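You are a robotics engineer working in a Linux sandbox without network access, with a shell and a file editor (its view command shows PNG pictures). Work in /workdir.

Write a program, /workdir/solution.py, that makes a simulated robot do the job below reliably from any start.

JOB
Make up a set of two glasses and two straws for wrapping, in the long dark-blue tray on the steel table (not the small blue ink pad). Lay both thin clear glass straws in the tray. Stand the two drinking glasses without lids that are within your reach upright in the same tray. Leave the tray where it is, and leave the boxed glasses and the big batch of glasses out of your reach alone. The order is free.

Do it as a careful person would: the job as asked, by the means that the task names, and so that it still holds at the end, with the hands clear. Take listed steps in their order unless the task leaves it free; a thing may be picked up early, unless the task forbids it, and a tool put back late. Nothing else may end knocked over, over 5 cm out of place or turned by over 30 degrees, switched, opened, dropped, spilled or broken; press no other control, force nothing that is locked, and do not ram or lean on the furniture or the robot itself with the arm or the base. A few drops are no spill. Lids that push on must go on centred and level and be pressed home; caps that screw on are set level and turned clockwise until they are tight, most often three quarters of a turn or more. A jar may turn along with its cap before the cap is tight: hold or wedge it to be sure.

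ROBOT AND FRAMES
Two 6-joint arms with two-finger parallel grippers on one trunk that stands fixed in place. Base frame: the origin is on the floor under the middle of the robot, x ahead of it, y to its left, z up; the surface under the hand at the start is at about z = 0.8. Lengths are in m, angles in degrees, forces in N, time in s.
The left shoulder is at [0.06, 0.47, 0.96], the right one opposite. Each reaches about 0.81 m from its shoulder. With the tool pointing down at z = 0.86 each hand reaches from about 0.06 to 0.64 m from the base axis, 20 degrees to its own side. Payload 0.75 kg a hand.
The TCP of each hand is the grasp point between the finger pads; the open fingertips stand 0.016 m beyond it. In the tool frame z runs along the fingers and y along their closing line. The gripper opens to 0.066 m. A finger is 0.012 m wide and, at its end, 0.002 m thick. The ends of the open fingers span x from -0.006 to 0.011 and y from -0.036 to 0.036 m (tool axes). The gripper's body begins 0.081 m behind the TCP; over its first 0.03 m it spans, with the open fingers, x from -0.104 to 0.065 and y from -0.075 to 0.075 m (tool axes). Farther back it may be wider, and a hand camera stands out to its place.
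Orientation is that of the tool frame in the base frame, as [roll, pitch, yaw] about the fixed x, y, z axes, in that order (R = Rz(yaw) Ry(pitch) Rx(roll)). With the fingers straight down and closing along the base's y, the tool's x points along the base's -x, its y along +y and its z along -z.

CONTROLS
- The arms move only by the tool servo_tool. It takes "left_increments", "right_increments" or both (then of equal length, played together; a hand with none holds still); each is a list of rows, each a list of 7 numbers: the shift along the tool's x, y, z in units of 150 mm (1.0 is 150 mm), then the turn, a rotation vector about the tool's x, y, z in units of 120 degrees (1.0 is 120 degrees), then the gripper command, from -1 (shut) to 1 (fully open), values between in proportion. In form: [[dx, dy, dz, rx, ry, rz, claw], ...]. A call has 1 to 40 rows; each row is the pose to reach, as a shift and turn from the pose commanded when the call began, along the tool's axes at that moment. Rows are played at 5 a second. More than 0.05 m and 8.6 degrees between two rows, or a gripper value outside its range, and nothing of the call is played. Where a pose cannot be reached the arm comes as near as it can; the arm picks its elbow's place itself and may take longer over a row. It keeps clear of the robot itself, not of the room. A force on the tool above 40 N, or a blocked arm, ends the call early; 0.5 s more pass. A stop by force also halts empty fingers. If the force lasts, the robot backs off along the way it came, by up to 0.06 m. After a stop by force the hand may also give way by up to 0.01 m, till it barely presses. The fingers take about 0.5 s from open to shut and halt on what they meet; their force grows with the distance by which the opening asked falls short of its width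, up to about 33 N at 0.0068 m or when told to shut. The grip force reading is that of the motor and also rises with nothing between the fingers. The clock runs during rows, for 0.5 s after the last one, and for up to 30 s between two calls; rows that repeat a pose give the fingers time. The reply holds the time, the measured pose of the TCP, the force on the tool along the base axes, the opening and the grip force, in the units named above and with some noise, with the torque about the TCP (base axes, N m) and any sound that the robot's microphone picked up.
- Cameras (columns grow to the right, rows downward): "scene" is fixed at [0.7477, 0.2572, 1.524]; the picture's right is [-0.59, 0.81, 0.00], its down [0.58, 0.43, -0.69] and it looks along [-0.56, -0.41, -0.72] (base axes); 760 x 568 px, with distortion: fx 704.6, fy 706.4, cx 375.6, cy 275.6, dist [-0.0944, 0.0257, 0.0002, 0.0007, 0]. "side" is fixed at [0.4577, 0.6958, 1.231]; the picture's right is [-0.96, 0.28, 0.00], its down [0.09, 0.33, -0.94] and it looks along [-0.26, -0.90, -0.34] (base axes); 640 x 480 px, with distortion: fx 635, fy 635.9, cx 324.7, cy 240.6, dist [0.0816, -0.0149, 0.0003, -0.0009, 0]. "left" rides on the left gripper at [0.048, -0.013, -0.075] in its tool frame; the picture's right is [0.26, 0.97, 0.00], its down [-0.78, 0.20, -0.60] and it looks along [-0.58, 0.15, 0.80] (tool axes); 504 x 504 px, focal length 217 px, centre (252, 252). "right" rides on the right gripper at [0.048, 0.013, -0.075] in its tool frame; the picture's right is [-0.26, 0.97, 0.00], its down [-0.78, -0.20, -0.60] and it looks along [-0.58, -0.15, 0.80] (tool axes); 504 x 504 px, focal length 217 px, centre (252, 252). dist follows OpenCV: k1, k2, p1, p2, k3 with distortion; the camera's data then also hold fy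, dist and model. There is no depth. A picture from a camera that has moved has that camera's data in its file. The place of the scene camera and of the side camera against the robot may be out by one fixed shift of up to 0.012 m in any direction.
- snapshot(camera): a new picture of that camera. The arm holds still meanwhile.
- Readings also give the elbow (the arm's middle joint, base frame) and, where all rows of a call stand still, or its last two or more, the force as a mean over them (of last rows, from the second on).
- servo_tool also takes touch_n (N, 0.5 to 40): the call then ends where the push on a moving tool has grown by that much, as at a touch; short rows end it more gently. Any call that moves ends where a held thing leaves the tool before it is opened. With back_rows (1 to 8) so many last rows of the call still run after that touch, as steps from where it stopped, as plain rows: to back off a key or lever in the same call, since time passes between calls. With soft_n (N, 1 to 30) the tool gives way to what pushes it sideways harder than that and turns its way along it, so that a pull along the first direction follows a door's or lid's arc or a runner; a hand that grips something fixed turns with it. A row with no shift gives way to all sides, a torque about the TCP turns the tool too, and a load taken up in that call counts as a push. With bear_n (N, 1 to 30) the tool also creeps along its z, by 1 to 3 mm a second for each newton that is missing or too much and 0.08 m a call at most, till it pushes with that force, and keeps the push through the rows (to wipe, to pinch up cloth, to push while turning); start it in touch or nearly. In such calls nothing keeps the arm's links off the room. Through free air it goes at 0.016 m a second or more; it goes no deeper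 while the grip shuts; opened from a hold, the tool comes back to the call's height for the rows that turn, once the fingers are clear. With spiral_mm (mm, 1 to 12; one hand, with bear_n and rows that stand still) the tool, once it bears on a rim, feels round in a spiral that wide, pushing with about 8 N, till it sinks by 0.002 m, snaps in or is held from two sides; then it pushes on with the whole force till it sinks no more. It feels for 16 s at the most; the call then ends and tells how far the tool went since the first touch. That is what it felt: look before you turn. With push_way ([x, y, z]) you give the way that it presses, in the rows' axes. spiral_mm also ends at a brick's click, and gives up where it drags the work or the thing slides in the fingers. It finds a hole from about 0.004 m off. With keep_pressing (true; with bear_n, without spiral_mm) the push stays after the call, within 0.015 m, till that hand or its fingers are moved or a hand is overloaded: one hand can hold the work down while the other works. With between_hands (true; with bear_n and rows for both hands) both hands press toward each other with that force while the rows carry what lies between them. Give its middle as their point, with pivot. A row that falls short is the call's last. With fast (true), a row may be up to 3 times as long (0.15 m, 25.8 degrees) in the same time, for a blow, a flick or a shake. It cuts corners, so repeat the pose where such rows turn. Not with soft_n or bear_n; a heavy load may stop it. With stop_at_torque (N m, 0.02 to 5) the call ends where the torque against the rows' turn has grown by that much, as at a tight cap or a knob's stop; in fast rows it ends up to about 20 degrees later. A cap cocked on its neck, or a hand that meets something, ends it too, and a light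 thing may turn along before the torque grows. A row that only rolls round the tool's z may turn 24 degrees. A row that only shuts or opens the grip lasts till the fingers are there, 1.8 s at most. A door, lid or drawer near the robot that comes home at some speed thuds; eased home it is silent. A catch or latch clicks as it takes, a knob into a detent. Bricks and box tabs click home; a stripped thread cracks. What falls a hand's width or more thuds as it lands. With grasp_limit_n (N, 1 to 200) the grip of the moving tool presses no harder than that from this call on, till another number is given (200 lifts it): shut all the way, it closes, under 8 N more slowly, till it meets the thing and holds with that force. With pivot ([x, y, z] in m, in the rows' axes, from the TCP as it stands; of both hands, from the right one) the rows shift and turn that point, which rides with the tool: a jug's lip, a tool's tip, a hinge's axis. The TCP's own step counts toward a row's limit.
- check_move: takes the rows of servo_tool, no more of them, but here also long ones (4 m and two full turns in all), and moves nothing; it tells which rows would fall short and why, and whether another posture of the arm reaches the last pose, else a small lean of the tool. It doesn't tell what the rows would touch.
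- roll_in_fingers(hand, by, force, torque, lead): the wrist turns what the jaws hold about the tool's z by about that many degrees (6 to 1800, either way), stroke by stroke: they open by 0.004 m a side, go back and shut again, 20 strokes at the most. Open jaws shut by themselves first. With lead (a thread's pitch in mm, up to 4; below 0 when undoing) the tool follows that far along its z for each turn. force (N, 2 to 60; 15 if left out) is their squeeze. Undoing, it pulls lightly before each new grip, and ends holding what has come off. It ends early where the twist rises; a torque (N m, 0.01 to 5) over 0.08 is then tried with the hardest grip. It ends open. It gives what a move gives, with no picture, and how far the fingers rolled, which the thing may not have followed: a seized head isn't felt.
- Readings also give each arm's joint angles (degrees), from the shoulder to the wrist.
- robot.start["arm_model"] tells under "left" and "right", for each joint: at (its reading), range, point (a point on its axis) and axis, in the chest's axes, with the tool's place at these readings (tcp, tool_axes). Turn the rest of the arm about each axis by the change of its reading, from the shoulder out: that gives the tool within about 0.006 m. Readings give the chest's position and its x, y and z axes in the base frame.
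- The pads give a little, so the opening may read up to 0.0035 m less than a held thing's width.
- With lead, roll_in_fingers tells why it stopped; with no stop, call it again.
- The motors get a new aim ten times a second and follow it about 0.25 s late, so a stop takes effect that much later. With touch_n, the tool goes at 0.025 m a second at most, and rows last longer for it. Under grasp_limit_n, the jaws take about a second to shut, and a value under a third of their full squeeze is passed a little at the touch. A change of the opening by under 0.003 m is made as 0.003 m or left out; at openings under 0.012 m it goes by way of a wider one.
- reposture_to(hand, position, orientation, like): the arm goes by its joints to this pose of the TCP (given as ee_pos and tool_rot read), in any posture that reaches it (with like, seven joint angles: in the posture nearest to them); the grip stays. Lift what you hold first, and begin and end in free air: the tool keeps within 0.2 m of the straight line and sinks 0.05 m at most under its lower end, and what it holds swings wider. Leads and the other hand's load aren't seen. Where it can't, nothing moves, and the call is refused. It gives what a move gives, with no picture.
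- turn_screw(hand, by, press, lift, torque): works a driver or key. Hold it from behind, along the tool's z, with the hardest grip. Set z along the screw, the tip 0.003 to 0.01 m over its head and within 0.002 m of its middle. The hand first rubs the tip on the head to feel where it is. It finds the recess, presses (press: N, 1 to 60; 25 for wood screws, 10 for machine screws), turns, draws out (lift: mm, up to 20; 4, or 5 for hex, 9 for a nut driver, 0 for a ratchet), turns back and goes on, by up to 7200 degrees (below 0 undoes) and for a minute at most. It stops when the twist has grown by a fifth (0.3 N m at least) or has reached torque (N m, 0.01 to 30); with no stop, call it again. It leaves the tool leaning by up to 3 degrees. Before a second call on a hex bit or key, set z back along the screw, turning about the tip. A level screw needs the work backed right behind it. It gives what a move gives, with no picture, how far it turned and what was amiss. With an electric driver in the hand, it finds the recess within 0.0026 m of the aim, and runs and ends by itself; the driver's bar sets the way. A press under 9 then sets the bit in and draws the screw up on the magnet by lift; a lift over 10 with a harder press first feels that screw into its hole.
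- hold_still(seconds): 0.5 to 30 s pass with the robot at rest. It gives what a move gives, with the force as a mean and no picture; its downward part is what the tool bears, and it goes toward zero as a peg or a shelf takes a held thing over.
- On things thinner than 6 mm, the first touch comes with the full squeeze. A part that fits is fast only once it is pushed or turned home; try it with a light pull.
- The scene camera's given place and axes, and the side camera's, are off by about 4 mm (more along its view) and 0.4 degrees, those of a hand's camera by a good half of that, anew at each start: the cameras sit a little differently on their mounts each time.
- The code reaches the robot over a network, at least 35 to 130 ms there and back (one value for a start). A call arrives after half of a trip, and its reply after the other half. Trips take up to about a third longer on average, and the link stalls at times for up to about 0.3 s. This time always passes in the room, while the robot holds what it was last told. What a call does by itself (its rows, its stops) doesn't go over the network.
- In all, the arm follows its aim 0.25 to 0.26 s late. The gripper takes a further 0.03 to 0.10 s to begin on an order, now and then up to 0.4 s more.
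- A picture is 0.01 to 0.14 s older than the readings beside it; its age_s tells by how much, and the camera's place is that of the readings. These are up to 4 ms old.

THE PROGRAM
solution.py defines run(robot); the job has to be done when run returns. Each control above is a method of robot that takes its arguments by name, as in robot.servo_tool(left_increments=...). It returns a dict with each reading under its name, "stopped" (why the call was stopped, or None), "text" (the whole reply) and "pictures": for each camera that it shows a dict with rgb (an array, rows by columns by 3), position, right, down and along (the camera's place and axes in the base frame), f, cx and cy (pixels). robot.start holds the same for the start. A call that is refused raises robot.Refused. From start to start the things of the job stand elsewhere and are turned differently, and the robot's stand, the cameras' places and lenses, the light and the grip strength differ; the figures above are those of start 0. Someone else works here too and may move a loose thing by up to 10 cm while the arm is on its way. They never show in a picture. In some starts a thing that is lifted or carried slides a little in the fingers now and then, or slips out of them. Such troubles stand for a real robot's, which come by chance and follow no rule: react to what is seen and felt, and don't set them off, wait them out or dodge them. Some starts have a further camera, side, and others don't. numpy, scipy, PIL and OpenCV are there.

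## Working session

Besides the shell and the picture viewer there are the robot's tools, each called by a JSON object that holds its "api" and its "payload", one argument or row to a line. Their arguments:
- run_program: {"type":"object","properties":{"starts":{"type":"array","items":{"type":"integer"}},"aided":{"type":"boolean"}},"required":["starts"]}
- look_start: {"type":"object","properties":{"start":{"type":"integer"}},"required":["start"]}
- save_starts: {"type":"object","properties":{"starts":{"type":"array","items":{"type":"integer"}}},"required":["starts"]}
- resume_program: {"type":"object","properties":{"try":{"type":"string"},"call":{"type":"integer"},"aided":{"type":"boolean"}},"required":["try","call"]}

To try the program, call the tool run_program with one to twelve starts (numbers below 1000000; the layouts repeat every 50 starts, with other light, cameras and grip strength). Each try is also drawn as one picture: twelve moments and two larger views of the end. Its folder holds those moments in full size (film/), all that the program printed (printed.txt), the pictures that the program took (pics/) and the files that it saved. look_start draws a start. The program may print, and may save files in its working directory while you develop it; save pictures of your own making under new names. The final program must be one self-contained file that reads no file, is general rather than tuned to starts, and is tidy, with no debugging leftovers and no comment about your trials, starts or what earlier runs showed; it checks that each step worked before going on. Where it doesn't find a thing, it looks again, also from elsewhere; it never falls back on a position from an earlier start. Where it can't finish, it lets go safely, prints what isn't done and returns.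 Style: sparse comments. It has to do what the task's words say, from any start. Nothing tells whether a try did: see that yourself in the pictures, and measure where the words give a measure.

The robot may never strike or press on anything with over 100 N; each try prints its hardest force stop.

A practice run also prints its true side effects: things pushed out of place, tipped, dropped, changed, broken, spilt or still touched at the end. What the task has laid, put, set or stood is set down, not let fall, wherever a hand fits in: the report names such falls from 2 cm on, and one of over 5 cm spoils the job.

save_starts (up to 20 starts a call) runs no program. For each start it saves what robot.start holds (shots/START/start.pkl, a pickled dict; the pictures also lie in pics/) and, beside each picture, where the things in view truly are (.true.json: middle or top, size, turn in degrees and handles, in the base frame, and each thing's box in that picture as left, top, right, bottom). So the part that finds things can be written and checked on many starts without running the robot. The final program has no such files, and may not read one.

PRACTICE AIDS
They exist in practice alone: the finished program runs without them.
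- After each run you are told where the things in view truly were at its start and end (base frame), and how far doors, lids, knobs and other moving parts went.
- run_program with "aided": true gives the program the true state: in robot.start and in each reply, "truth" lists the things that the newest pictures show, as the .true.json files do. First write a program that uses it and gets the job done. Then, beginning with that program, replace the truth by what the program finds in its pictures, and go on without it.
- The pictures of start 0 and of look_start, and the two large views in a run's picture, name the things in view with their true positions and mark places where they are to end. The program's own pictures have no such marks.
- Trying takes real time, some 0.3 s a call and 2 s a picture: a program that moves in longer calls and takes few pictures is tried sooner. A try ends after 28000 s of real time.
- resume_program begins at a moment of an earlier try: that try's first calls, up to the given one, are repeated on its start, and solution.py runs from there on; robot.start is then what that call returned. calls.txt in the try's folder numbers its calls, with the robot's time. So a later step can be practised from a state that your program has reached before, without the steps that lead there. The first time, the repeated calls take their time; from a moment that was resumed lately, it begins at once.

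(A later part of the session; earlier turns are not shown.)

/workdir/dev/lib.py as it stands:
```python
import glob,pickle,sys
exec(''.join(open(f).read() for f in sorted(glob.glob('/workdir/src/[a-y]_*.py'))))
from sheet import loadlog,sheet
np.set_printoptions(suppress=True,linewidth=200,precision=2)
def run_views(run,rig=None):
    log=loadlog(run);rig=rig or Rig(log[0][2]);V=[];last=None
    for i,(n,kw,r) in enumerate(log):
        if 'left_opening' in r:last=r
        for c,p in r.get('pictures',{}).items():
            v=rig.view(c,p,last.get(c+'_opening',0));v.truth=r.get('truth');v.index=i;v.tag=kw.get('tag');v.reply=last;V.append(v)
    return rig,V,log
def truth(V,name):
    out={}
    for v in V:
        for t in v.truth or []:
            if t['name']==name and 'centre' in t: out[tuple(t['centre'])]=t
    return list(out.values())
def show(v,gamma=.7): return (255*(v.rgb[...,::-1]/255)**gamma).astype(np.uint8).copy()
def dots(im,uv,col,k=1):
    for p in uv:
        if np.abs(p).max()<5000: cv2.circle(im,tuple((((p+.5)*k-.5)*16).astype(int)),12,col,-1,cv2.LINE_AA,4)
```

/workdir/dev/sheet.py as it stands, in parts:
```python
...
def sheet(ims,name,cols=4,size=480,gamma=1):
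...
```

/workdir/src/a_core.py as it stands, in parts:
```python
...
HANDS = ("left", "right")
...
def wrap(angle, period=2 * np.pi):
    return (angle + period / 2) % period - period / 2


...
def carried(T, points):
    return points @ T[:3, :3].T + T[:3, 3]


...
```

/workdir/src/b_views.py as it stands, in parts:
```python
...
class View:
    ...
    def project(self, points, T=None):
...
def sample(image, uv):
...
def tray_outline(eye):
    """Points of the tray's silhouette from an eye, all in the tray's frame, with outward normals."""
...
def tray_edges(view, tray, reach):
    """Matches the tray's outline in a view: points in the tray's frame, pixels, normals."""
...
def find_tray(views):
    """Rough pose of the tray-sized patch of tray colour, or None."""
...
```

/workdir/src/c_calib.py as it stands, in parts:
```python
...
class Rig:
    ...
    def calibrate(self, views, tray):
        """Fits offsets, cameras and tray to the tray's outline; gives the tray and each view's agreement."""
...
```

{"api": "run_program", "payload": {
  "starts": [0,5,6,10,16,17,20,25,31,35],
  "aided": true
}}

```text
start 0: the program ran to its end; ended at 65 s after 38 calls; force stops 0; side effects: none; picture: runs/007_start0/film.png
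truly, at the start (base frame, m): glass straw middle [0.25, -0.02, 0.804], turned -90.0 degrees; straw tray top [0.433, -0.114, 0.803], turned -91.0 degrees; glass straw middle [0.402, 0.038, 0.804], turned -4.0 degrees; drinking glass middle [0.375, 0.14, 0.874], turned -5.0 degrees; drinking glass middle [0.3, -0.177, 0.874], turned -82.0 degrees; ink pad middle [0.39, 0.28, 0.808], turned -90.0 degrees; kitchen scale tare button middle [0.514, 0.255, 0.819], slid to -0.0 (shut 0.0, open 0.002); straw tray middle [0.433, -0.114, 0.811], turned -91.0 degrees; sponge middle [0.33, -0.33, 0.816]; spray bottle trigger middle [0.487, -0.384, 1.025], turned to -0.0 degrees (shut 0.0, open 20.0); rubber stamp middle [0.4, 0.41, 0.837], turned -85.0 degrees; spray bottle middle [0.5, -0.35, 0.935], turned 70.0 degrees; kitchen scale middle [0.6, 0.31, 0.809], turned -90.0 degrees
truly, at the end (base frame, m): glass straw middle [0.25, -0.02, 0.804], turned -90.0 degrees; straw tray top [0.433, -0.114, 0.803], turned -91.0 degrees; glass straw middle [0.402, 0.038, 0.804], turned -4.0 degrees; drinking glass middle [0.375, 0.14, 0.874], turned -5.0 degrees; drinking glass middle [0.3, -0.177, 0.874], turned -82.0 degrees; spray bottle trigger middle [0.487, -0.384, 1.025], turned to -0.0 degrees (shut 0.0, open 20.0); sponge middle [0.33, -0.33, 0.816]; spray bottle middle [0.5, -0.35, 0.935], turned 70.0 degrees; ink pad middle [0.39, 0.28, 0.808], turned -90.0 degrees; kitchen scale tare button middle [0.514, 0.255, 0.819], slid to -0.0 (shut 0.0, open 0.002)
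truly, parts that move: kitchen scale tare button slides from 0 (shut) to 2 (open) mm: -0 at the start, -0 to -0 on the way, -0 at the end; spray bottle trigger turns from 0 (shut) to 20 (open) degrees: -0 at the start, -0 to -0 on the way, -0 at the end; long sample box flap turns from 0 (shut) to 190 (open) degrees: 150.1 at the start, 150.1 to 150.1 on the way, 150.1 at the end
65.1

start 5: the program ran to its end; ended at 64 s after 38 calls; force stops 0; side effects: none; picture: runs/007_start5/film.png
truly, at the start (base frame, m): glass straw middle [0.278, 0.082, 0.804], turned -93.0 degrees; straw tray top [0.48, 0.028, 0.803], turned -99.0 degrees; glass straw middle [0.374, 0.095, 0.804], turned -86.0 degrees; drinking glass middle [0.288, 0.264, 0.874], turned 117.0 degrees; drinking glass middle [0.246, -0.097, 0.874], turned -43.0 degrees; sponge middle [0.33, -0.23, 0.816]; spray bottle trigger middle [0.487, -0.285, 1.025], turned to -0.0 degrees (shut 0.0, open 20.0); straw tray middle [0.48, 0.028, 0.811], turned -99.0 degrees; spray bottle middle [0.5, -0.25, 0.935], turned 70.0 degrees; ink pad middle [0.39, 0.38, 0.808], turned -90.0 degrees; long sample box flap middle [0.712, -0.125, 0.998], turned to 150.1 degrees (shut 0.0, open 190.0); reject tray middle [0.655, -0.095, 0.815], turned -90.0 degrees
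truly, at the end (base frame, m): glass straw middle [0.278, 0.082, 0.804], turned -93.0 degrees; straw tray top [0.48, 0.028, 0.803], turned -99.0 degrees; glass straw middle [0.374, 0.095, 0.804], turned -86.0 degrees; drinking glass middle [0.288, 0.264, 0.874], turned 117.0 degrees; drinking glass middle [0.246, -0.097, 0.874], turned -43.0 degrees; spray bottle trigger middle [0.487, -0.285, 1.025], turned to -0.0 degrees (shut 0.0, open 20.0); ink pad middle [0.39, 0.38, 0.808], turned -90.0 degrees; sponge middle [0.33, -0.23, 0.816]; spray bottle middle [0.5, -0.25, 0.935], turned 70.0 degrees
truly, parts that move: spray bottle trigger turns from 0 (shut) to 20 (open) degrees: -0 at the start, -0 to -0 on the way, -0 at the end; long sample box flap turns from 0 (shut) to 190 (open) degrees: 150.1 at the start, 150.1 to 150.1 on the way, 150.1 at the end; kitchen scale tare button slides from 0 (shut) to 2 (open) mm: -0 at the start, -0 to -0 on the way, -0 at the end
63.9

start 6: the program ran to its end; ended at 66 s after 38 calls; force stops 0; side effects: none; picture: runs/007_start6/film.png
truly, at the start (base frame, m): glass straw middle [0.239, 0.163, 0.804], turned -79.0 degrees; straw tray top [0.49, 0.127, 0.803], turned -80.0 degrees; glass straw middle [0.316, 0.102, 0.804], turned -105.0 degrees; drinking glass middle [0.35, 0.256, 0.874], turned -78.0 degrees; drinking glass middle [0.294, -0.062, 0.874], turned -8.0 degrees; ink pad middle [0.39, 0.38, 0.808], turned -90.0 degrees; sponge middle [0.33, -0.23, 0.816]; spray bottle trigger middle [0.487, -0.285, 1.025], turned to -0.0 degrees (shut 0.0, open 20.0); kitchen scale tare button middle [0.514, 0.355, 0.819], slid to -0.0 (shut 0.0, open 0.002); straw tray middle [0.49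, 0.127, 0.811], turned -80.0 degrees; spray bottle middle [0.5, -0.25, 0.935], turned 70.0 degrees; rubber stamp middle [0.4, 0.51, 0.837], turned -85.0 degrees; kitchen scale middle [0.6, 0.41, 0.809], turned -90.0 degrees; long sample box flap middle [0.712, -0.125, 0.998], turned to 150.1 degrees (shut 0.0, open 190.0)
truly, at the end (base frame, m): glass straw middle [0.239, 0.163, 0.804], turned -79.0 degrees; straw tray top [0.49, 0.127, 0.803], turned -80.0 degrees; glass straw middle [0.316, 0.102, 0.804], turned -105.0 degrees; drinking glass middle [0.35, 0.256, 0.874], turned -78.0 degrees; drinking glass middle [0.294, -0.062, 0.874], turned -8.0 degrees; spray bottle trigger middle [0.487, -0.285, 1.025], turned to -0.0 degrees (shut 0.0, open 20.0); ink pad middle [0.39, 0.38, 0.808], turned -90.0 degrees; rubber stamp middle [0.4, 0.51, 0.837], turned -85.0 degrees; sponge middle [0.33, -0.23, 0.816]; spray bottle middle [0.5, -0.25, 0.935], turned 70.0 degrees; packing slip middle [0.31, 0.65, 0.8], its own corners [[0.277, 0.705, 0.8], [0.27, 0.6, 0.8], [0.343, 0.595, 0.8], [0.351, 0.7, 0.8]], 100% lying open; kitchen scale tare button middle [0.514, 0.355, 0.819], slid to -0.0 (shut 0.0, open 0.002); black plastic lid middle [0.599, 0.562, 0.882], turned 54.0 degrees
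truly, parts that move: spray bottle trigger turns from 0 (shut) to 20 (open) degrees: -0 at the start, -0 to -0 on the way, -0 at the end; kitchen scale tare button slides from 0 (shut) to 2 (open) mm: -0 at the start, -0 to -0 on the way, -0 at the end; long sample box flap turns from 0 (shut) to 190 (open) degrees: 150.1 at the start, 150.1 to 150.1 on the way, 150.1 at the end
66.2

start 10: the program ran to its end; ended at 66 s after 38 calls; force stops 0; side effects: none; picture: runs/007_start10/film.png
truly, at the start (base frame, m): glass straw middle [0.242, -0.044, 0.804], turned -71.0 degrees; straw tray top [0.465, 0.071, 0.803], turned 6.0 degrees; glass straw middle [0.313, -0.045, 0.804], turned 85.0 degrees; drinking glass middle [0.378, 0.219, 0.874], turned 3.0 degrees; drinking glass middle [0.443, -0.162, 0.874], turned -173.0 degrees; straw tray middle [0.465, 0.071, 0.811], turned 6.0 degrees; ink pad middle [0.39, 0.33, 0.808], turned -90.0 degrees; sponge middle [0.33, -0.28, 0.816]; spray bottle trigger middle [0.487, -0.335, 1.025], turned to -0.0 degrees (shut 0.0, open 20.0); kitchen scale tare button middle [0.514, 0.305, 0.819], slid to -0.0 (shut 0.0, open 0.002); spray bottle middle [0.5, -0.3, 0.935], turned 70.0 degrees; rubber stamp middle [0.4, 0.46, 0.837], turned -85.0 degrees; kitchen scale middle [0.6, 0.36, 0.809], turned -90.0 degrees
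truly, at the end (base frame, m): glass straw middle [0.242, -0.044, 0.804], turned -71.0 degrees; straw tray top [0.465, 0.071, 0.803], turned 6.0 degrees; glass straw middle [0.313, -0.045, 0.804], turned 85.0 degrees; drinking glass middle [0.378, 0.219, 0.874], turned 3.0 degrees; drinking glass middle [0.443, -0.162, 0.874], turned -173.0 degrees; spray bottle trigger middle [0.487, -0.335, 1.025], turned to -0.0 degrees (shut 0.0, open 20.0); rubber stamp middle [0.4, 0.46, 0.837], turned -85.0 degrees; sponge middle [0.33, -0.28, 0.816]; ink pad middle [0.39, 0.33, 0.808], turned -90.0 degrees; spray bottle middle [0.5, -0.3, 0.935], turned 70.0 degrees; packing slip middle [0.31, 0.6, 0.8], its own corners [[0.277, 0.655, 0.8], [0.27, 0.55, 0.8], [0.343, 0.545, 0.8], [0.351, 0.65, 0.8]], 100% lying open; kitchen scale tare button middle [0.514, 0.305, 0.819], slid to -0.0 (shut 0.0, open 0.002)
truly, parts that move: spray bottle trigger turns from 0 (shut) to 20 (open) degrees: -0 at the start, -0 to -0 on the way, -0 at the end; kitchen scale tare button slides from 0 (shut) to 2 (open) mm: -0 at the start, -0 to -0 on the way, -0 at the end; long sample box flap turns from 0 (shut) to 190 (open) degrees: 150.1 at the start, 150.1 to 150.1 on the way, 150.1 at the end
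65.8

start 16: the program ran to its end; ended at 67 s after 38 calls; force stops 0; side effects: none; picture: runs/007_start16/film.png
truly, at the start (base frame, m): glass straw middle [0.246, 0.054, 0.804], turned -107.0 degrees; straw tray top [0.454, -0.049, 0.803], turned 106.0 degrees; glass straw middle [0.31, 0.03, 0.804], turned -90.0 degrees; drinking glass middle [0.384, 0.17, 0.874], turned 40.0 degrees; drinking glass middle [0.247, -0.123, 0.874], turned 172.0 degrees; spray bottle trigger middle [0.487, -0.335, 1.025], turned to -0.0 degrees (shut 0.0, open 20.0); straw tray middle [0.454, -0.049, 0.811], turned 106.0 degrees; sponge middle [0.33, -0.28, 0.816]; spray bottle middle [0.5, -0.3, 0.935], turned 70.0 degrees; ink pad middle [0.39, 0.33, 0.808], turned -90.0 degrees; kitchen scale tare button middle [0.514, 0.305, 0.819], slid to -0.0 (shut 0.0, open 0.002); long sample box flap middle [0.712, -0.175, 0.998], turned to 150.1 degrees (shut 0.0, open 190.0); rubber stamp middle [0.4, 0.46, 0.837], turned -85.0 degrees; reject tray middle [0.655, -0.145, 0.815], turned -90.0 degrees; kitchen scale middle [0.6, 0.36, 0.809], turned -90.0 degrees
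truly, at the end (base frame, m): glass straw middle [0.246, 0.054, 0.804], turned -107.0 degrees; straw tray top [0.454, -0.049, 0.803], turned 106.0 degrees; glass straw middle [0.31, 0.03, 0.804], turned -90.0 degrees; drinking glass middle [0.384, 0.17, 0.874], turned 40.0 degrees; drinking glass middle [0.247, -0.123, 0.874], turned 172.0 degrees; spray bottle trigger middle [0.487, -0.335, 1.025], turned to -0.0 degrees (shut 0.0, open 20.0); rubber stamp middle [0.4, 0.46, 0.837], turned -85.0 degrees; sponge middle [0.33, -0.28, 0.816]; ink pad middle [0.39, 0.33, 0.808], turned -90.0 degrees; spray bottle middle [0.5, -0.3, 0.935], turned 70.0 degrees; kitchen scale tare button middle [0.514, 0.305, 0.819], slid to -0.0 (shut 0.0, open 0.002)
truly, parts that move: spray bottle trigger turns from 0 (shut) to 20 (open) degrees: -0 at the start, -0 to -0 on the way, -0 at the end; kitchen scale tare button slides from 0 (shut) to 2 (open) mm: -0 at the start, -0 to -0 on the way, -0 at the end; long sample box flap turns from 0 (shut) to 190 (open) degrees: 150.1 at the start, 150.1 to 150.1 on the way, 150.1 at the end
66.6

start 17: the program ran to its end; ended at 63 s after 38 calls; force stops 0; side effects: none; picture: runs/007_start17/film.png
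truly, at the start (base frame, m): glass straw middle [0.311, 0.04, 0.804], turned 89.0 degrees; straw tray top [0.497, 0.091, 0.803], turned -180.0 degrees; glass straw middle [0.36, 0.03, 0.804], turned -90.0 degrees; drinking glass middle [0.492, 0.221, 0.874], turned 99.0 degrees; drinking glass middle [0.427, -0.151, 0.874], turned -72.0 degrees; straw tray middle [0.497, 0.091, 0.811], turned -180.0 degrees; ink pad middle [0.44, 0.33, 0.808], turned -90.0 degrees; kitchen scale tare button middle [0.564, 0.305, 0.819], slid to -0.0 (shut 0.0, open 0.002); rubber stamp middle [0.45, 0.46, 0.837], turned -85.0 degrees; sponge middle [0.38, -0.28, 0.816]; spray bottle trigger middle [0.537, -0.335, 1.025], turned to -0.0 degrees (shut 0.0, open 20.0); kitchen scale middle [0.65, 0.36, 0.809], turned -90.0 degrees; spray bottle middle [0.55, -0.3, 0.935], turned 70.0 degrees; black plastic lid middle [0.648, 0.512, 0.882], turned 54.0 degrees
truly, at the end (base frame, m): glass straw middle [0.311, 0.04, 0.804], turned 89.0 degrees; straw tray top [0.497, 0.091, 0.803], turned -180.0 degrees; glass straw middle [0.36, 0.03, 0.804], turned -90.0 degrees; drinking glass middle [0.492, 0.221, 0.874], turned 99.0 degrees; drinking glass middle [0.427, -0.151, 0.874], turned -72.0 degrees; spray bottle trigger middle [0.537, -0.335, 1.025], turned to -0.0 degrees (shut 0.0, open 20.0); sponge middle [0.38, -0.28, 0.816]; ink pad middle [0.44, 0.33, 0.808], turned -90.0 degrees; spray bottle middle [0.55, -0.3, 0.935], turned 70.0 degrees; kitchen scale tare button middle [0.564, 0.305, 0.819], slid to -0.0 (shut 0.0, open 0.002)
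truly, parts that move: kitchen scale tare button slides from 0 (shut) to 2 (open) mm: -0 at the start, -0 to -0 on the way, -0 at the end; spray bottle trigger turns from 0 (shut) to 20 (open) degrees: -0 at the start, -0 to -0 on the way, -0 at the end; long sample box flap turns from 0 (shut) to 190 (open) degrees: 150.1 at the start, 150.1 to 150.1 on the way, 150.1 at the end
62.6

start 20: the program ran to its end; ended at 62 s after 38 calls; force stops 0; side effects: none; picture: runs/007_start20/film.png
truly, at the start (base frame, m): glass straw middle [0.286, 0.083, 0.804], turned -84.0 degrees; straw tray top [0.512, -0.032, 0.803], turned -108.0 degrees; glass straw middle [0.377, 0.079, 0.804], turned 78.0 degrees; drinking glass middle [0.356, 0.266, 0.874], turned 86.0 degrees; drinking glass middle [0.35, -0.118, 0.874], turned -160.0 degrees; sponge middle [0.38, -0.23, 0.816]; spray bottle trigger middle [0.537, -0.285, 1.025], turned to -0.0 degrees (shut 0.0, open 20.0); ink pad middle [0.44, 0.38, 0.808], turned -90.0 degrees; straw tray middle [0.512, -0.032, 0.811], turned -108.0 degrees; spray bottle middle [0.55, -0.25, 0.935], turned 70.0 degrees; kitchen scale tare button middle [0.564, 0.355, 0.819], slid to -0.0 (shut 0.0, open 0.002); rubber stamp middle [0.45, 0.51, 0.837], turned -85.0 degrees
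truly, at the end (base frame, m): glass straw middle [0.286, 0.083, 0.804], turned -84.0 degrees; straw tray top [0.512, -0.032, 0.803], turned -108.0 degrees; glass straw middle [0.377, 0.079, 0.804], turned 78.0 degrees; drinking glass middle [0.356, 0.266, 0.874], turned 86.0 degrees; drinking glass middle [0.35, -0.118, 0.874], turned -160.0 degrees; spray bottle trigger middle [0.537, -0.285, 1.025], turned to -0.0 degrees (shut 0.0, open 20.0); ink pad middle [0.44, 0.38, 0.808], turned -90.0 degrees; rubber stamp middle [0.45, 0.51, 0.837], turned -85.0 degrees; sponge middle [0.38, -0.23, 0.816]; packing slip middle [0.36, 0.65, 0.8], its own corners [[0.327, 0.705, 0.8], [0.32, 0.6, 0.8], [0.393, 0.595, 0.8], [0.401, 0.7, 0.8]], 100% lying open; spray bottle middle [0.55, -0.25, 0.935], turned 70.0 degrees; kitchen scale tare button middle [0.564, 0.355, 0.819], slid to -0.0 (shut 0.0, open 0.002)
truly, parts that move: spray bottle trigger turns from 0 (shut) to 20 (open) degrees: -0 at the start, -0 to -0 on the way, -0 at the end; kitchen scale tare button slides from 0 (shut) to 2 (open) mm: -0 at the start, -0 to -0 on the way, -0 at the end; long sample box flap turns from 0 (shut) to 190 (open) degrees: 150.1 at the start, 150.1 to 150.1 on the way, 150.1 at the end
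62.4

start 25: the program ran to its end; ended at 65 s after 38 calls; force stops 0; side effects: none; picture: runs/007_start25/film.png
truly, at the start (base frame, m): glass straw middle [0.3, 0.08, 0.804], turned -90.0 degrees; straw tray top [0.512, 0.122, 0.803], turned -81.0 degrees; glass straw middle [0.356, 0.114, 0.804], turned 106.0 degrees; drinking glass middle [0.29, 0.273, 0.874], turned -2.0 degrees; drinking glass middle [0.468, -0.089, 0.874], turned 51.0 degrees; ink pad middle [0.44, 0.38, 0.808], turned -90.0 degrees; kitchen scale tare button middle [0.564, 0.355, 0.819], slid to -0.0 (shut 0.0, open 0.002); sponge middle [0.38, -0.23, 0.816]; rubber stamp middle [0.45, 0.51, 0.837], turned -85.0 degrees; straw tray middle [0.512, 0.122, 0.811], turned -81.0 degrees; spray bottle middle [0.55, -0.25, 0.935], turned 70.0 degrees; spray bottle trigger middle [0.537, -0.285, 1.025], turned to -0.0 degrees (shut 0.0, open 20.0); kitchen scale middle [0.65, 0.41, 0.809], turned -90.0 degrees; black plastic lid middle [0.649, 0.562, 0.882], turned 54.0 degrees; black plastic lid middle [0.649, 0.562, 0.849], turned -133.0 degrees; black plastic lid middle [0.648, 0.562, 0.816], turned -92.0 degrees
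truly, at the end (base frame, m): glass straw middle [0.3, 0.08, 0.804], turned -90.0 degrees; straw tray top [0.512, 0.122, 0.803], turned -81.0 degrees; glass straw middle [0.356, 0.114, 0.804], turned 106.0 degrees; drinking glass middle [0.29, 0.273, 0.874], turned -2.0 degrees; drinking glass middle [0.468, -0.089, 0.874], turned 51.0 degrees; spray bottle trigger middle [0.537, -0.285, 1.025], turned to -0.0 degrees (shut 0.0, open 20.0); ink pad middle [0.44, 0.38, 0.808], turned -90.0 degrees; rubber stamp middle [0.45, 0.51, 0.837], turned -85.0 degrees; sponge middle [0.38, -0.23, 0.816]; packing slip middle [0.36, 0.65, 0.8], its own corners [[0.327, 0.705, 0.8], [0.32, 0.6, 0.8], [0.393, 0.595, 0.8], [0.401, 0.7, 0.8]], 100% lying open; spray bottle middle [0.55, -0.25, 0.935], turned 70.0 degrees; kitchen scale tare button middle [0.564, 0.355, 0.819], slid to -0.0 (shut 0.0, open 0.002)
truly, parts that move: kitchen scale tare button slides from 0 (shut) to 2 (open) mm: -0 at the start, -0 to -0 on the way, -0 at the end; spray bottle trigger turns from 0 (shut) to 20 (open) degrees: -0 at the start, -0 to -0 on the way, -0 at the end; long sample box flap turns from 0 (shut) to 190 (open) degrees: 150.1 at the start, 150.1 to 150.1 on the way, 150.1 at the end
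64.8

start 31: the program ran to its end; ended at 65 s after 38 calls; force stops 0; side effects: none; picture: runs/007_start31/film.png
truly, at the start (base frame, m): glass straw middle [0.398, 0.045, 0.804], turned 87.0 degrees; straw tray top [0.531, 0.066, 0.803], turned 97.0 degrees; glass straw middle [0.341, 0.073, 0.804], turned -72.0 degrees; drinking glass middle [0.421, 0.256, 0.874], turned 97.0 degrees; drinking glass middle [0.311, -0.113, 0.874], turned 170.0 degrees; sponge middle [0.38, -0.23, 0.816]; spray bottle trigger middle [0.537, -0.284, 1.025], turned to -0.0 degrees (shut 0.0, open 20.0); spray bottle middle [0.55, -0.25, 0.935], turned 70.0 degrees; straw tray middle [0.531, 0.066, 0.811], turned 97.0 degrees; ink pad middle [0.44, 0.38, 0.808], turned -90.0 degrees; reject tray middle [0.705, -0.095, 0.815], turned -90.0 degrees; long sample box flap middle [0.762, -0.125, 0.998], turned to 150.1 degrees (shut 0.0, open 190.0); kitchen scale tare button middle [0.564, 0.355, 0.819], slid to -0.0 (shut 0.0, open 0.002); rubber stamp middle [0.45, 0.51, 0.837], turned -85.0 degrees
truly, at the end (base frame, m): glass straw middle [0.398, 0.045, 0.804], turned 87.0 degrees; straw tray top [0.531, 0.066, 0.803], turned 97.0 degrees; glass straw middle [0.341, 0.073, 0.804], turned -72.0 degrees; drinking glass middle [0.421, 0.256, 0.874], turned 97.0 degrees; drinking glass middle [0.311, -0.113, 0.874], turned 170.0 degrees; spray bottle trigger middle [0.537, -0.284, 1.025], turned to -0.0 degrees (shut 0.0, open 20.0); ink pad middle [0.44, 0.38, 0.808], turned -90.0 degrees; rubber stamp middle [0.45, 0.51, 0.837], turned -85.0 degrees; sponge middle [0.38, -0.23, 0.816]; packing slip middle [0.36, 0.65, 0.8], its own corners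 [[0.327, 0.705, 0.8], [0.319, 0.6, 0.8], [0.393, 0.595, 0.8], [0.401, 0.7, 0.8]], 100% lying open; spray bottle middle [0.55, -0.25, 0.935], turned 70.0 degrees; kitchen scale tare button middle [0.564, 0.355, 0.819], slid to -0.0 (shut 0.0, open 0.002)
truly, parts that move: spray bottle trigger turns from 0 (shut) to 20 (open) degrees: -0 at the start, -0 to -0 on the way, -0 at the end; long sample box flap turns from 0 (shut) to 190 (open) degrees: 150.1 at the start, 150.1 to 150.1 on the way, 150.1 at the end; kitchen scale tare button slides from 0 (shut) to 2 (open) mm: -0 at the start, -0 to -0 on the way, -0 at the end
64.8

start 35: the program ran to its end; ended at 65 s after 38 calls; force stops 0; side effects: none; picture: runs/007_start35/film.png
truly, at the start (base frame, m): glass straw middle [0.296, 0.052, 0.804], turned -73.0 degrees; straw tray top [0.51, 0.028, 0.803], turned 110.0 degrees; glass straw middle [0.36, 0.03, 0.804], turned -90.0 degrees; drinking glass middle [0.306, 0.231, 0.874], turned 4.0 degrees; drinking glass middle [0.32, -0.158, 0.874], turned 171.0 degrees; sponge middle [0.38, -0.28, 0.816]; ink pad middle [0.44, 0.33, 0.808], turned -90.0 degrees; straw tray middle [0.51, 0.028, 0.811], turned 110.0 degrees; spray bottle middle [0.55, -0.3, 0.935], turned 70.0 degrees; kitchen scale tare button middle [0.564, 0.305, 0.819], slid to -0.0 (shut 0.0, open 0.002); rubber stamp middle [0.45, 0.46, 0.837], turned -85.0 degrees; reject tray middle [0.705, -0.145, 0.815], turned -90.0 degrees; long sample box flap middle [0.762, -0.175, 0.998], turned to 150.1 degrees (shut 0.0, open 190.0); kitchen scale middle [0.65, 0.36, 0.809], turned -90.0 degrees
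truly, at the end (base frame, m): glass straw middle [0.296, 0.052, 0.804], turned -73.0 degrees; straw tray top [0.51, 0.028, 0.803], turned 110.0 degrees; glass straw middle [0.36, 0.03, 0.804], turned -90.0 degrees; drinking glass middle [0.306, 0.231, 0.874], turned 4.0 degrees; drinking glass middle [0.32, -0.158, 0.874], turned 171.0 degrees; spray bottle trigger middle [0.537, -0.334, 1.025], turned to -0.0 degrees (shut 0.0, open 20.0); sponge middle [0.38, -0.28, 0.816]; rubber stamp middle [0.45, 0.46, 0.837], turned -85.0 degrees; ink pad middle [0.44, 0.33, 0.808], turned -90.0 degrees; spray bottle middle [0.55, -0.3, 0.935], turned 70.0 degrees; kitchen scale tare button middle [0.564, 0.305, 0.819], slid to -0.0 (shut 0.0, open 0.002)
truly, parts that move: kitchen scale tare button slides from 0 (shut) to 2 (open) mm: -0 at the start, -0 to -0 on the way, -0 at the end; long sample box flap turns from 0 (shut) to 190 (open) degrees: 150.1 at the start, 150.1 to 150.1 on the way, 150.1 at the end; spray bottle trigger turns from 0 (shut) to 20 (open) degrees: -0 at the start, -0 to -0 on the way, -0 at the end
65.0
```

```bash
cd /workdir/dev; cat > t_cal.py <<'E'
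from lib import *
import time
RUNS=[f'007_start{s}' for s in(0,5,6,10,16,17,20,25,31,35)]
if __name__=='__main__':
  for run in sys.argv[1:] or RUNS:
    rig,V,log=run_views(run);t=truth(V,'straw tray')[0];n=len(log[0][2]['pictures']);sub=V[n:]
    t0=time.time();tr=find_tray(sub);t1=time.time();tray,ag=rig.calibrate(sub,tr)
    print(run,n,'tray err',(tr[:2,3]-t['centre'][:2])*1000,(tray[:2,3]-t['centre'][:2])*1000,round(np.degrees(wrap(np.arctan2(tray[1,0],tray[0,0])-np.radians(t['yaw']),np.pi)),1),round(t1-t0,1),round(time.time()-t1,1),ag)
    for h in HANDS:print('   ',np.degrees(rig.offset[h]),rig.slip[h][:3]*1000,np.degrees(rig.slip[h][3:]))
    if len(sys.argv)>1:
        ims=[]
        for v in sub:
            im=show(v);im[v.clear==0]//=2;l,f,n=tray_edges(v,tray,3);dots(im,f,(0,255,255));ims.append(im)
        sheet(ims,'sheet.jpg',cols=6,size=330)
E
python3 t_cal.py; python3 t_cal.py 007_start31 >/dev/null
```

```text
007_start0 4 tray err [-8.  9.] [ 0.52 -4.77] -0.8 0.1 0.4 [88, 73, 88, 41, 98, 87, 40, 82, 92, 63, 73, 70, 87, 85, 63, 91, 39, 75]
    [-0.64 -0.16  0.17  0.65 -2.01 -2.04] [-1.15  0.47 -5.99] [-0.3   0.18  0.1 ]
    [ 0.06 -0.7   0.59 -1.67  0.68 -0.3 ] [ 1.56  2.56 -0.76] [-0.05 -0.33 -0.29]
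007_start5 4 tray err [0. 7.] [ 4.61 -5.37] 0.0 0.1 0.4 [92, 61, 101, 84, 73, 81, 102, 80, 57, 86, 92, 60, 90, 91, 68, 67, 66, 102]
    [ 0.73 -1.11  0.86 -3.18 -2.17  1.26] [ 0.93 -2.95 -1.16] [-0.24  0.02  0.03]
    [ 1.7  -0.18  0.27 -6.05 -0.59 -0.99] [ 2.61 -1.85 -4.16] [ 0.03 -0.13 -0.19]
007_start6 4 tray err [ 5. -2.] [11.14  3.12] 0.8 0.1 0.4 [104, 78, 52, 82, 59, 65, 101, 76, 27, 55, 83, 52, 100, 94, 52, 81, 79, 76]
    [ 0.93 -0.84  0.51 -0.66 -1.28 -1.86] [-0.95 -2.88 -4.5 ] [-0.13  0.15  0.08]
    [-0.56 -0.91  0.65  1.25 -2.14 -1.68] [ 0.22 -0.65 -5.11] [-0.06 -0.12 -0.14]
007_start10 4 tray err [10. -1.] [-0.69  0.64] -0.4 0.1 0.4 [97, 48, 80, 72, 75, 92, 88, 61, 46, 77, 64, 43, 67, 96, 73, 66, 71, 77]
    [ 0.64 -0.65  0.23 -1.65  0.61  1.04] [ 1.49 -0.68 -3.15] [-0.08 -0.15 -0.12]
    [-0.31 -0.95  1.26  1.04 -1.36 -2.37] [ 0.88 -4.61 -2.43] [-0.1  -0.07 -0.15]
007_start16 4 tray err [11.  4.] [ 1.8  -4.58] -0.5 0.1 0.4 [55, 53, 84, 49, 108, 104, 76, 70, 73, 101, 105, 57, 85, 94, 78, 80, 70, 78]
    [ 1.85 -1.03  0.59 -5.43 -0.54 -4.12] [ 0.77 -3.11 -3.12] [-0.07  0.13 -0.04]
    [-1.36 -0.65  0.36  1.2   2.4  -1.63] [ 2.47 -3.1   0.61] [-0.12  0.06 -0.06]
007_start17 4 tray err [ 3. -1.] [3.31 7.01] 0.6 0.1 0.4 [105, 73, 93, 65, 65, 84, 84, 55, 28, 79, 80, 44, 108, 102, 78, 60, 106, 86]
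    [ 0.86 -0.35  0.24  0.58  1.01  2.09] [-1.15  1.12 -3.05] [-0.14  0.02  0.1 ]
    [-0.68 -1.28  1.07  3.27 -1.47  5.32] [-2.06 -2.34  0.74] [-0.09  0.06  0.24]
007_start20 4 tray err [ 3. -3.] [5.69 0.51] 0.2 0.1 0.5 [93, 87, 93, 78, 82, 91, 91, 73, 55, 93, 58, 83, 44, 44, 85, 55, 45, 70]
    [ 0.61 -0.73  0.55 -1.3  -0.88 -0.6 ] [-0.83 -1.28  1.16] [-0.29 -0.06 -0.04]
    [-1.03 -0.02 -0.1   2.85 -0.95 -2.8 ] [-0.46 -1.58 -0.21] [-0.16  0.21  0.09]
007_start25 4 tray err [-12.  23.] [ 2.63 -4.21] -0.6 0.1 0.4 [75, 53, 78, 75, 53, 66, 91, 59, 60, 49, 72, 21, 77, 102, 43, 58, 70, 68]
    [-1.79 -0.64  0.83  3.35 -2.19  3.87] [ 1.46  0.26 -0.8 ] [-0.23  0.18  0.21]
    [-1.5  -0.91  0.51  1.63  3.55  0.31] [-1.06  0.62 -0.15] [-0.01 -0.3  -0.19]
007_start31 4 tray err [-11.  14.] [ 2.32 -8.44] -0.6 0.1 0.4 [96, 68, 62, 47, 56, 74, 90, 56, 37, 64, 64, 52, 88, 92, 68, 66, 63, 95]
    [-1.43 -0.1  -0.07  0.86 -2.07 -2.18] [ 2.29 -2.3   2.05] [-0.07  0.16  0.  ]
    [ 0.45 -0.89  1.43 -4.28  1.5  -0.01] [ 2.36  2.67 -6.21] [-0.1  -0.14 -0.16]
007_start35 4 tray err [ 0. -8.] [-0.79  1.79] -0.5 0.1 0.4 [104, 34, 81, 86, 96, 97, 96, 74, 49, 105, 75, 57, 77, 85, 84, 71, 55, 93]
    [-0.07 -0.42  0.41  1.11  0.77 -2.98] [-1.35 -0.4  -4.22] [0.01 0.27 0.15]
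    [-1.37 -1.07  0.92  3.63  0.63  0.02] [ 1.08 -0.65 -0.73] [ 0.13 -0.11 -0.11]
```

View /workdir/dev/sheet.jpg

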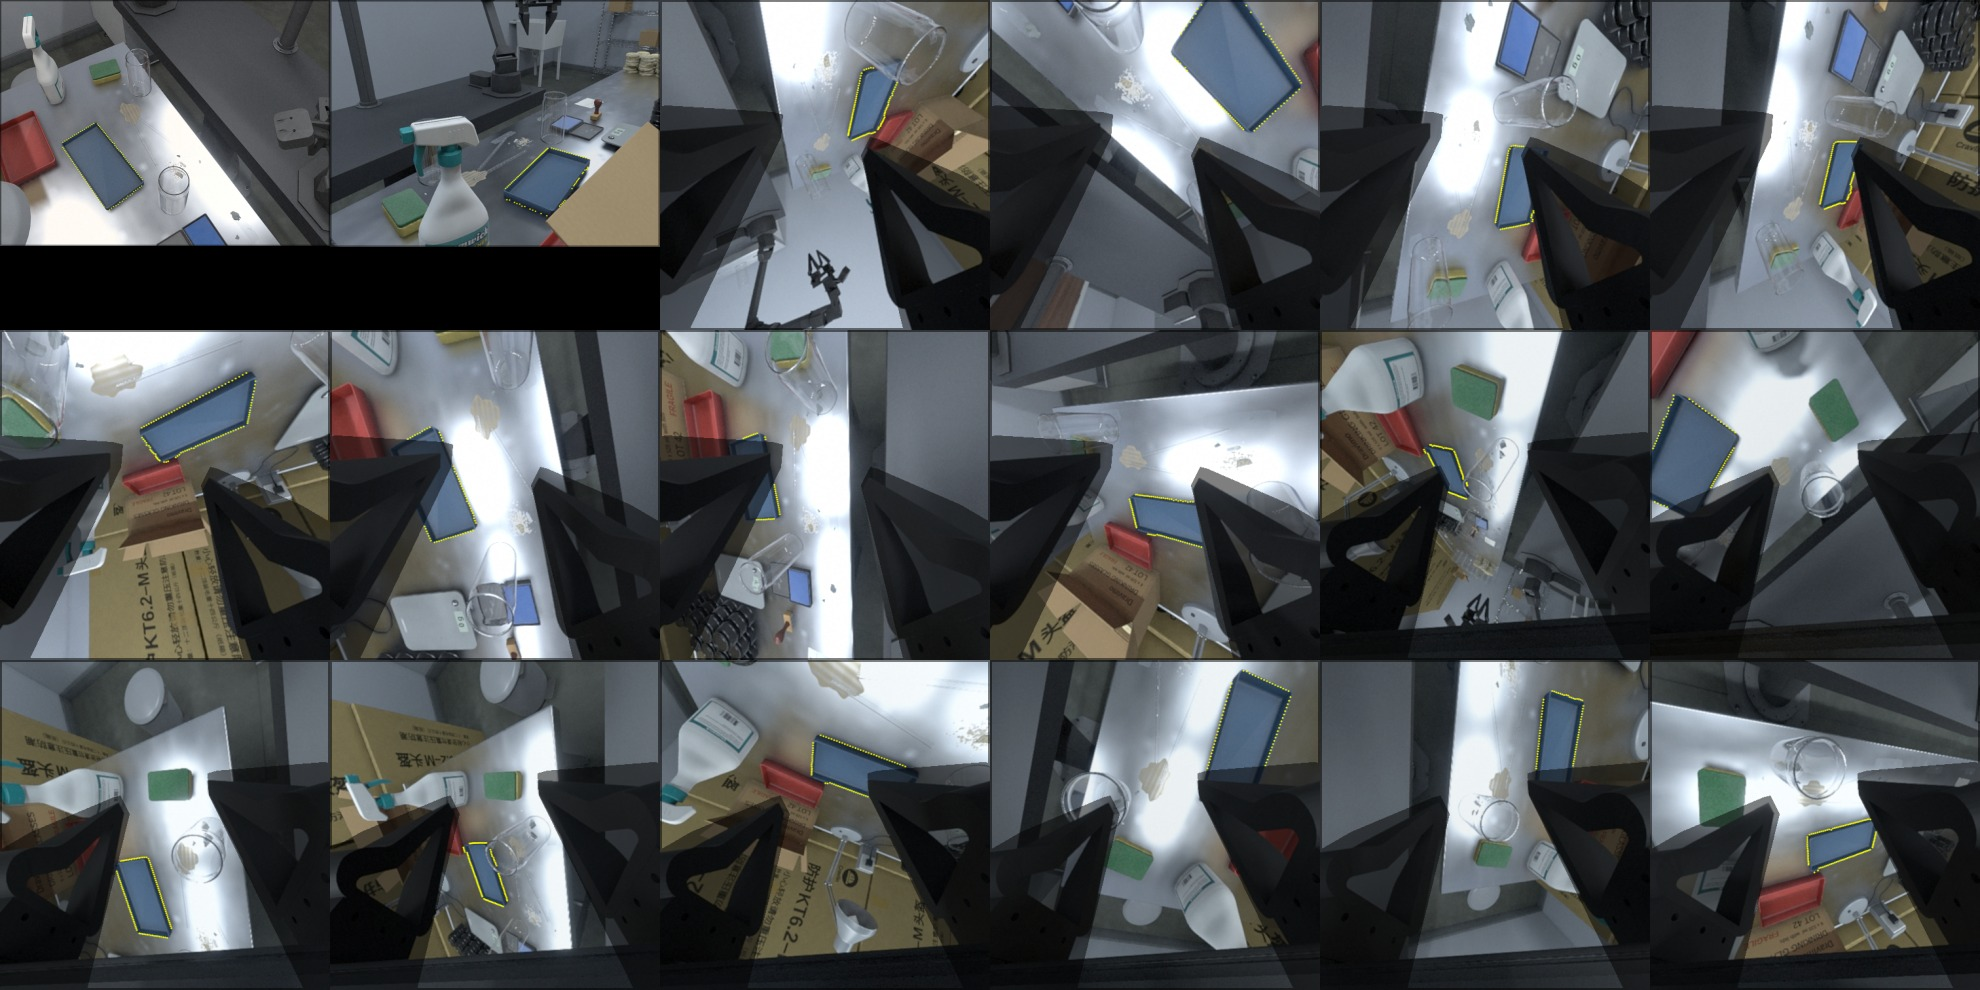

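```bash
cd /workdir/dev; cat > t_shape.py <<'E'
from lib import *
from t_cal import RUNS
rows=[];ims=[]
for run in RUNS:
    rig,V,log=run_views(run);sub=V[4:];tray,ag=rig.calibrate(sub,find_tray(sub))
    for v in sub[2:]:
        l,f,n=tray_edges(v,tray,3)
        if not len(l):continue
        p=carried(tray,l);miss=np.sum((f-v.project(p))*n,1);e=carried(np.linalg.inv(tray),v.eye)
        ax=(np.abs(l[:,1])>.057).astype(int);i=np.arange(len(l));sd=np.sign(l[i,ax]);ang=np.degrees(np.arctan2(sd*(e[ax]-l[i,ax]),e[2]-l[:,2]))
        bg=sample(v.grey,f+3*n)
        rows.append(np.c_[miss,ang,ax,bg,np.linalg.norm(v.eye-p,axis=1),l[i,1-ax]])
    v=max(sub[2:],key=lambda v:len(tray_edges(v,tray,3)[0])/np.linalg.norm(v.eye-tray[:3,3])**2)
    l,_=tray_outline(carried(np.linalg.inv(tray),v.eye));uv=v.project(carried(tray,l));c=((uv.max(0)+uv.min(0))/2).astype(int);c=np.clip(c,110,504-110)-110
    im=cv2.resize(show(v)[c[1]:c[1]+220,c[0]:c[0]+220],None,fx=3,fy=3,interpolation=cv2.INTER_CUBIC);dots(im,uv[::2]-c,(0,255,255),3);ims.append(im)
R=np.concatenate(rows)
for a in range(-70,70,10):
    m=(R[:,1]>=a)&(R[:,1]<a+10);print(a,m.sum(),[round(np.median(R[m&k,0]),2) if (m&k).any() else None for k in(R[:,3]<70,(R[:,3]>=70)&(R[:,3]<150),R[:,3]>=150)],np.percentile(R[m,0],[16,84]) if m.any() else 0)
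sheet(ims[:6],'sheet.jpg',3,660)
E
python3 t_shape.py
```

```text
-70 305 [np.float64(-0.19), np.float64(-0.09), None] [-0.5   0.15]
-60 2006 [np.float64(-0.2), np.float64(0.04), np.float64(-0.27)] [-0.56  0.17]
-50 1795 [np.float64(-0.22), np.float64(0.08), np.float64(0.12)] [-0.49  0.21]
-40 1345 [np.float64(-0.1), np.float64(0.08), np.float64(0.18)] [-0.36  0.35]
-30 845 [np.float64(-0.07), np.float64(0.1), np.float64(0.14)] [-0.3   0.65]
-20 489 [np.float64(-0.12), np.float64(-0.03), np.float64(-0.05)] [-0.48  0.31]
-10 450 [np.float64(-0.23), np.float64(-0.14), np.float64(0.1)] [-0.89  0.74]
0 867 [np.float64(0.32), np.float64(0.25), np.float64(0.17)] [-0.04  0.93]
10 822 [np.float64(-0.14), np.float64(0.01), np.float64(0.02)] [-0.28  0.22]
20 1522 [np.float64(-0.11), np.float64(-0.12), np.float64(0.06)] [-0.56  0.17]
30 1908 [np.float64(-0.19), np.float64(-0.11), np.float64(-0.16)] [-0.5   0.01]
40 694 [np.float64(-0.21), np.float64(-0.13), None] [-0.56  0.02]
50 160 [np.float64(-0.11), np.float64(-0.88), None] [-0.58  0.01]
60 0 [None, None, None] 0
```

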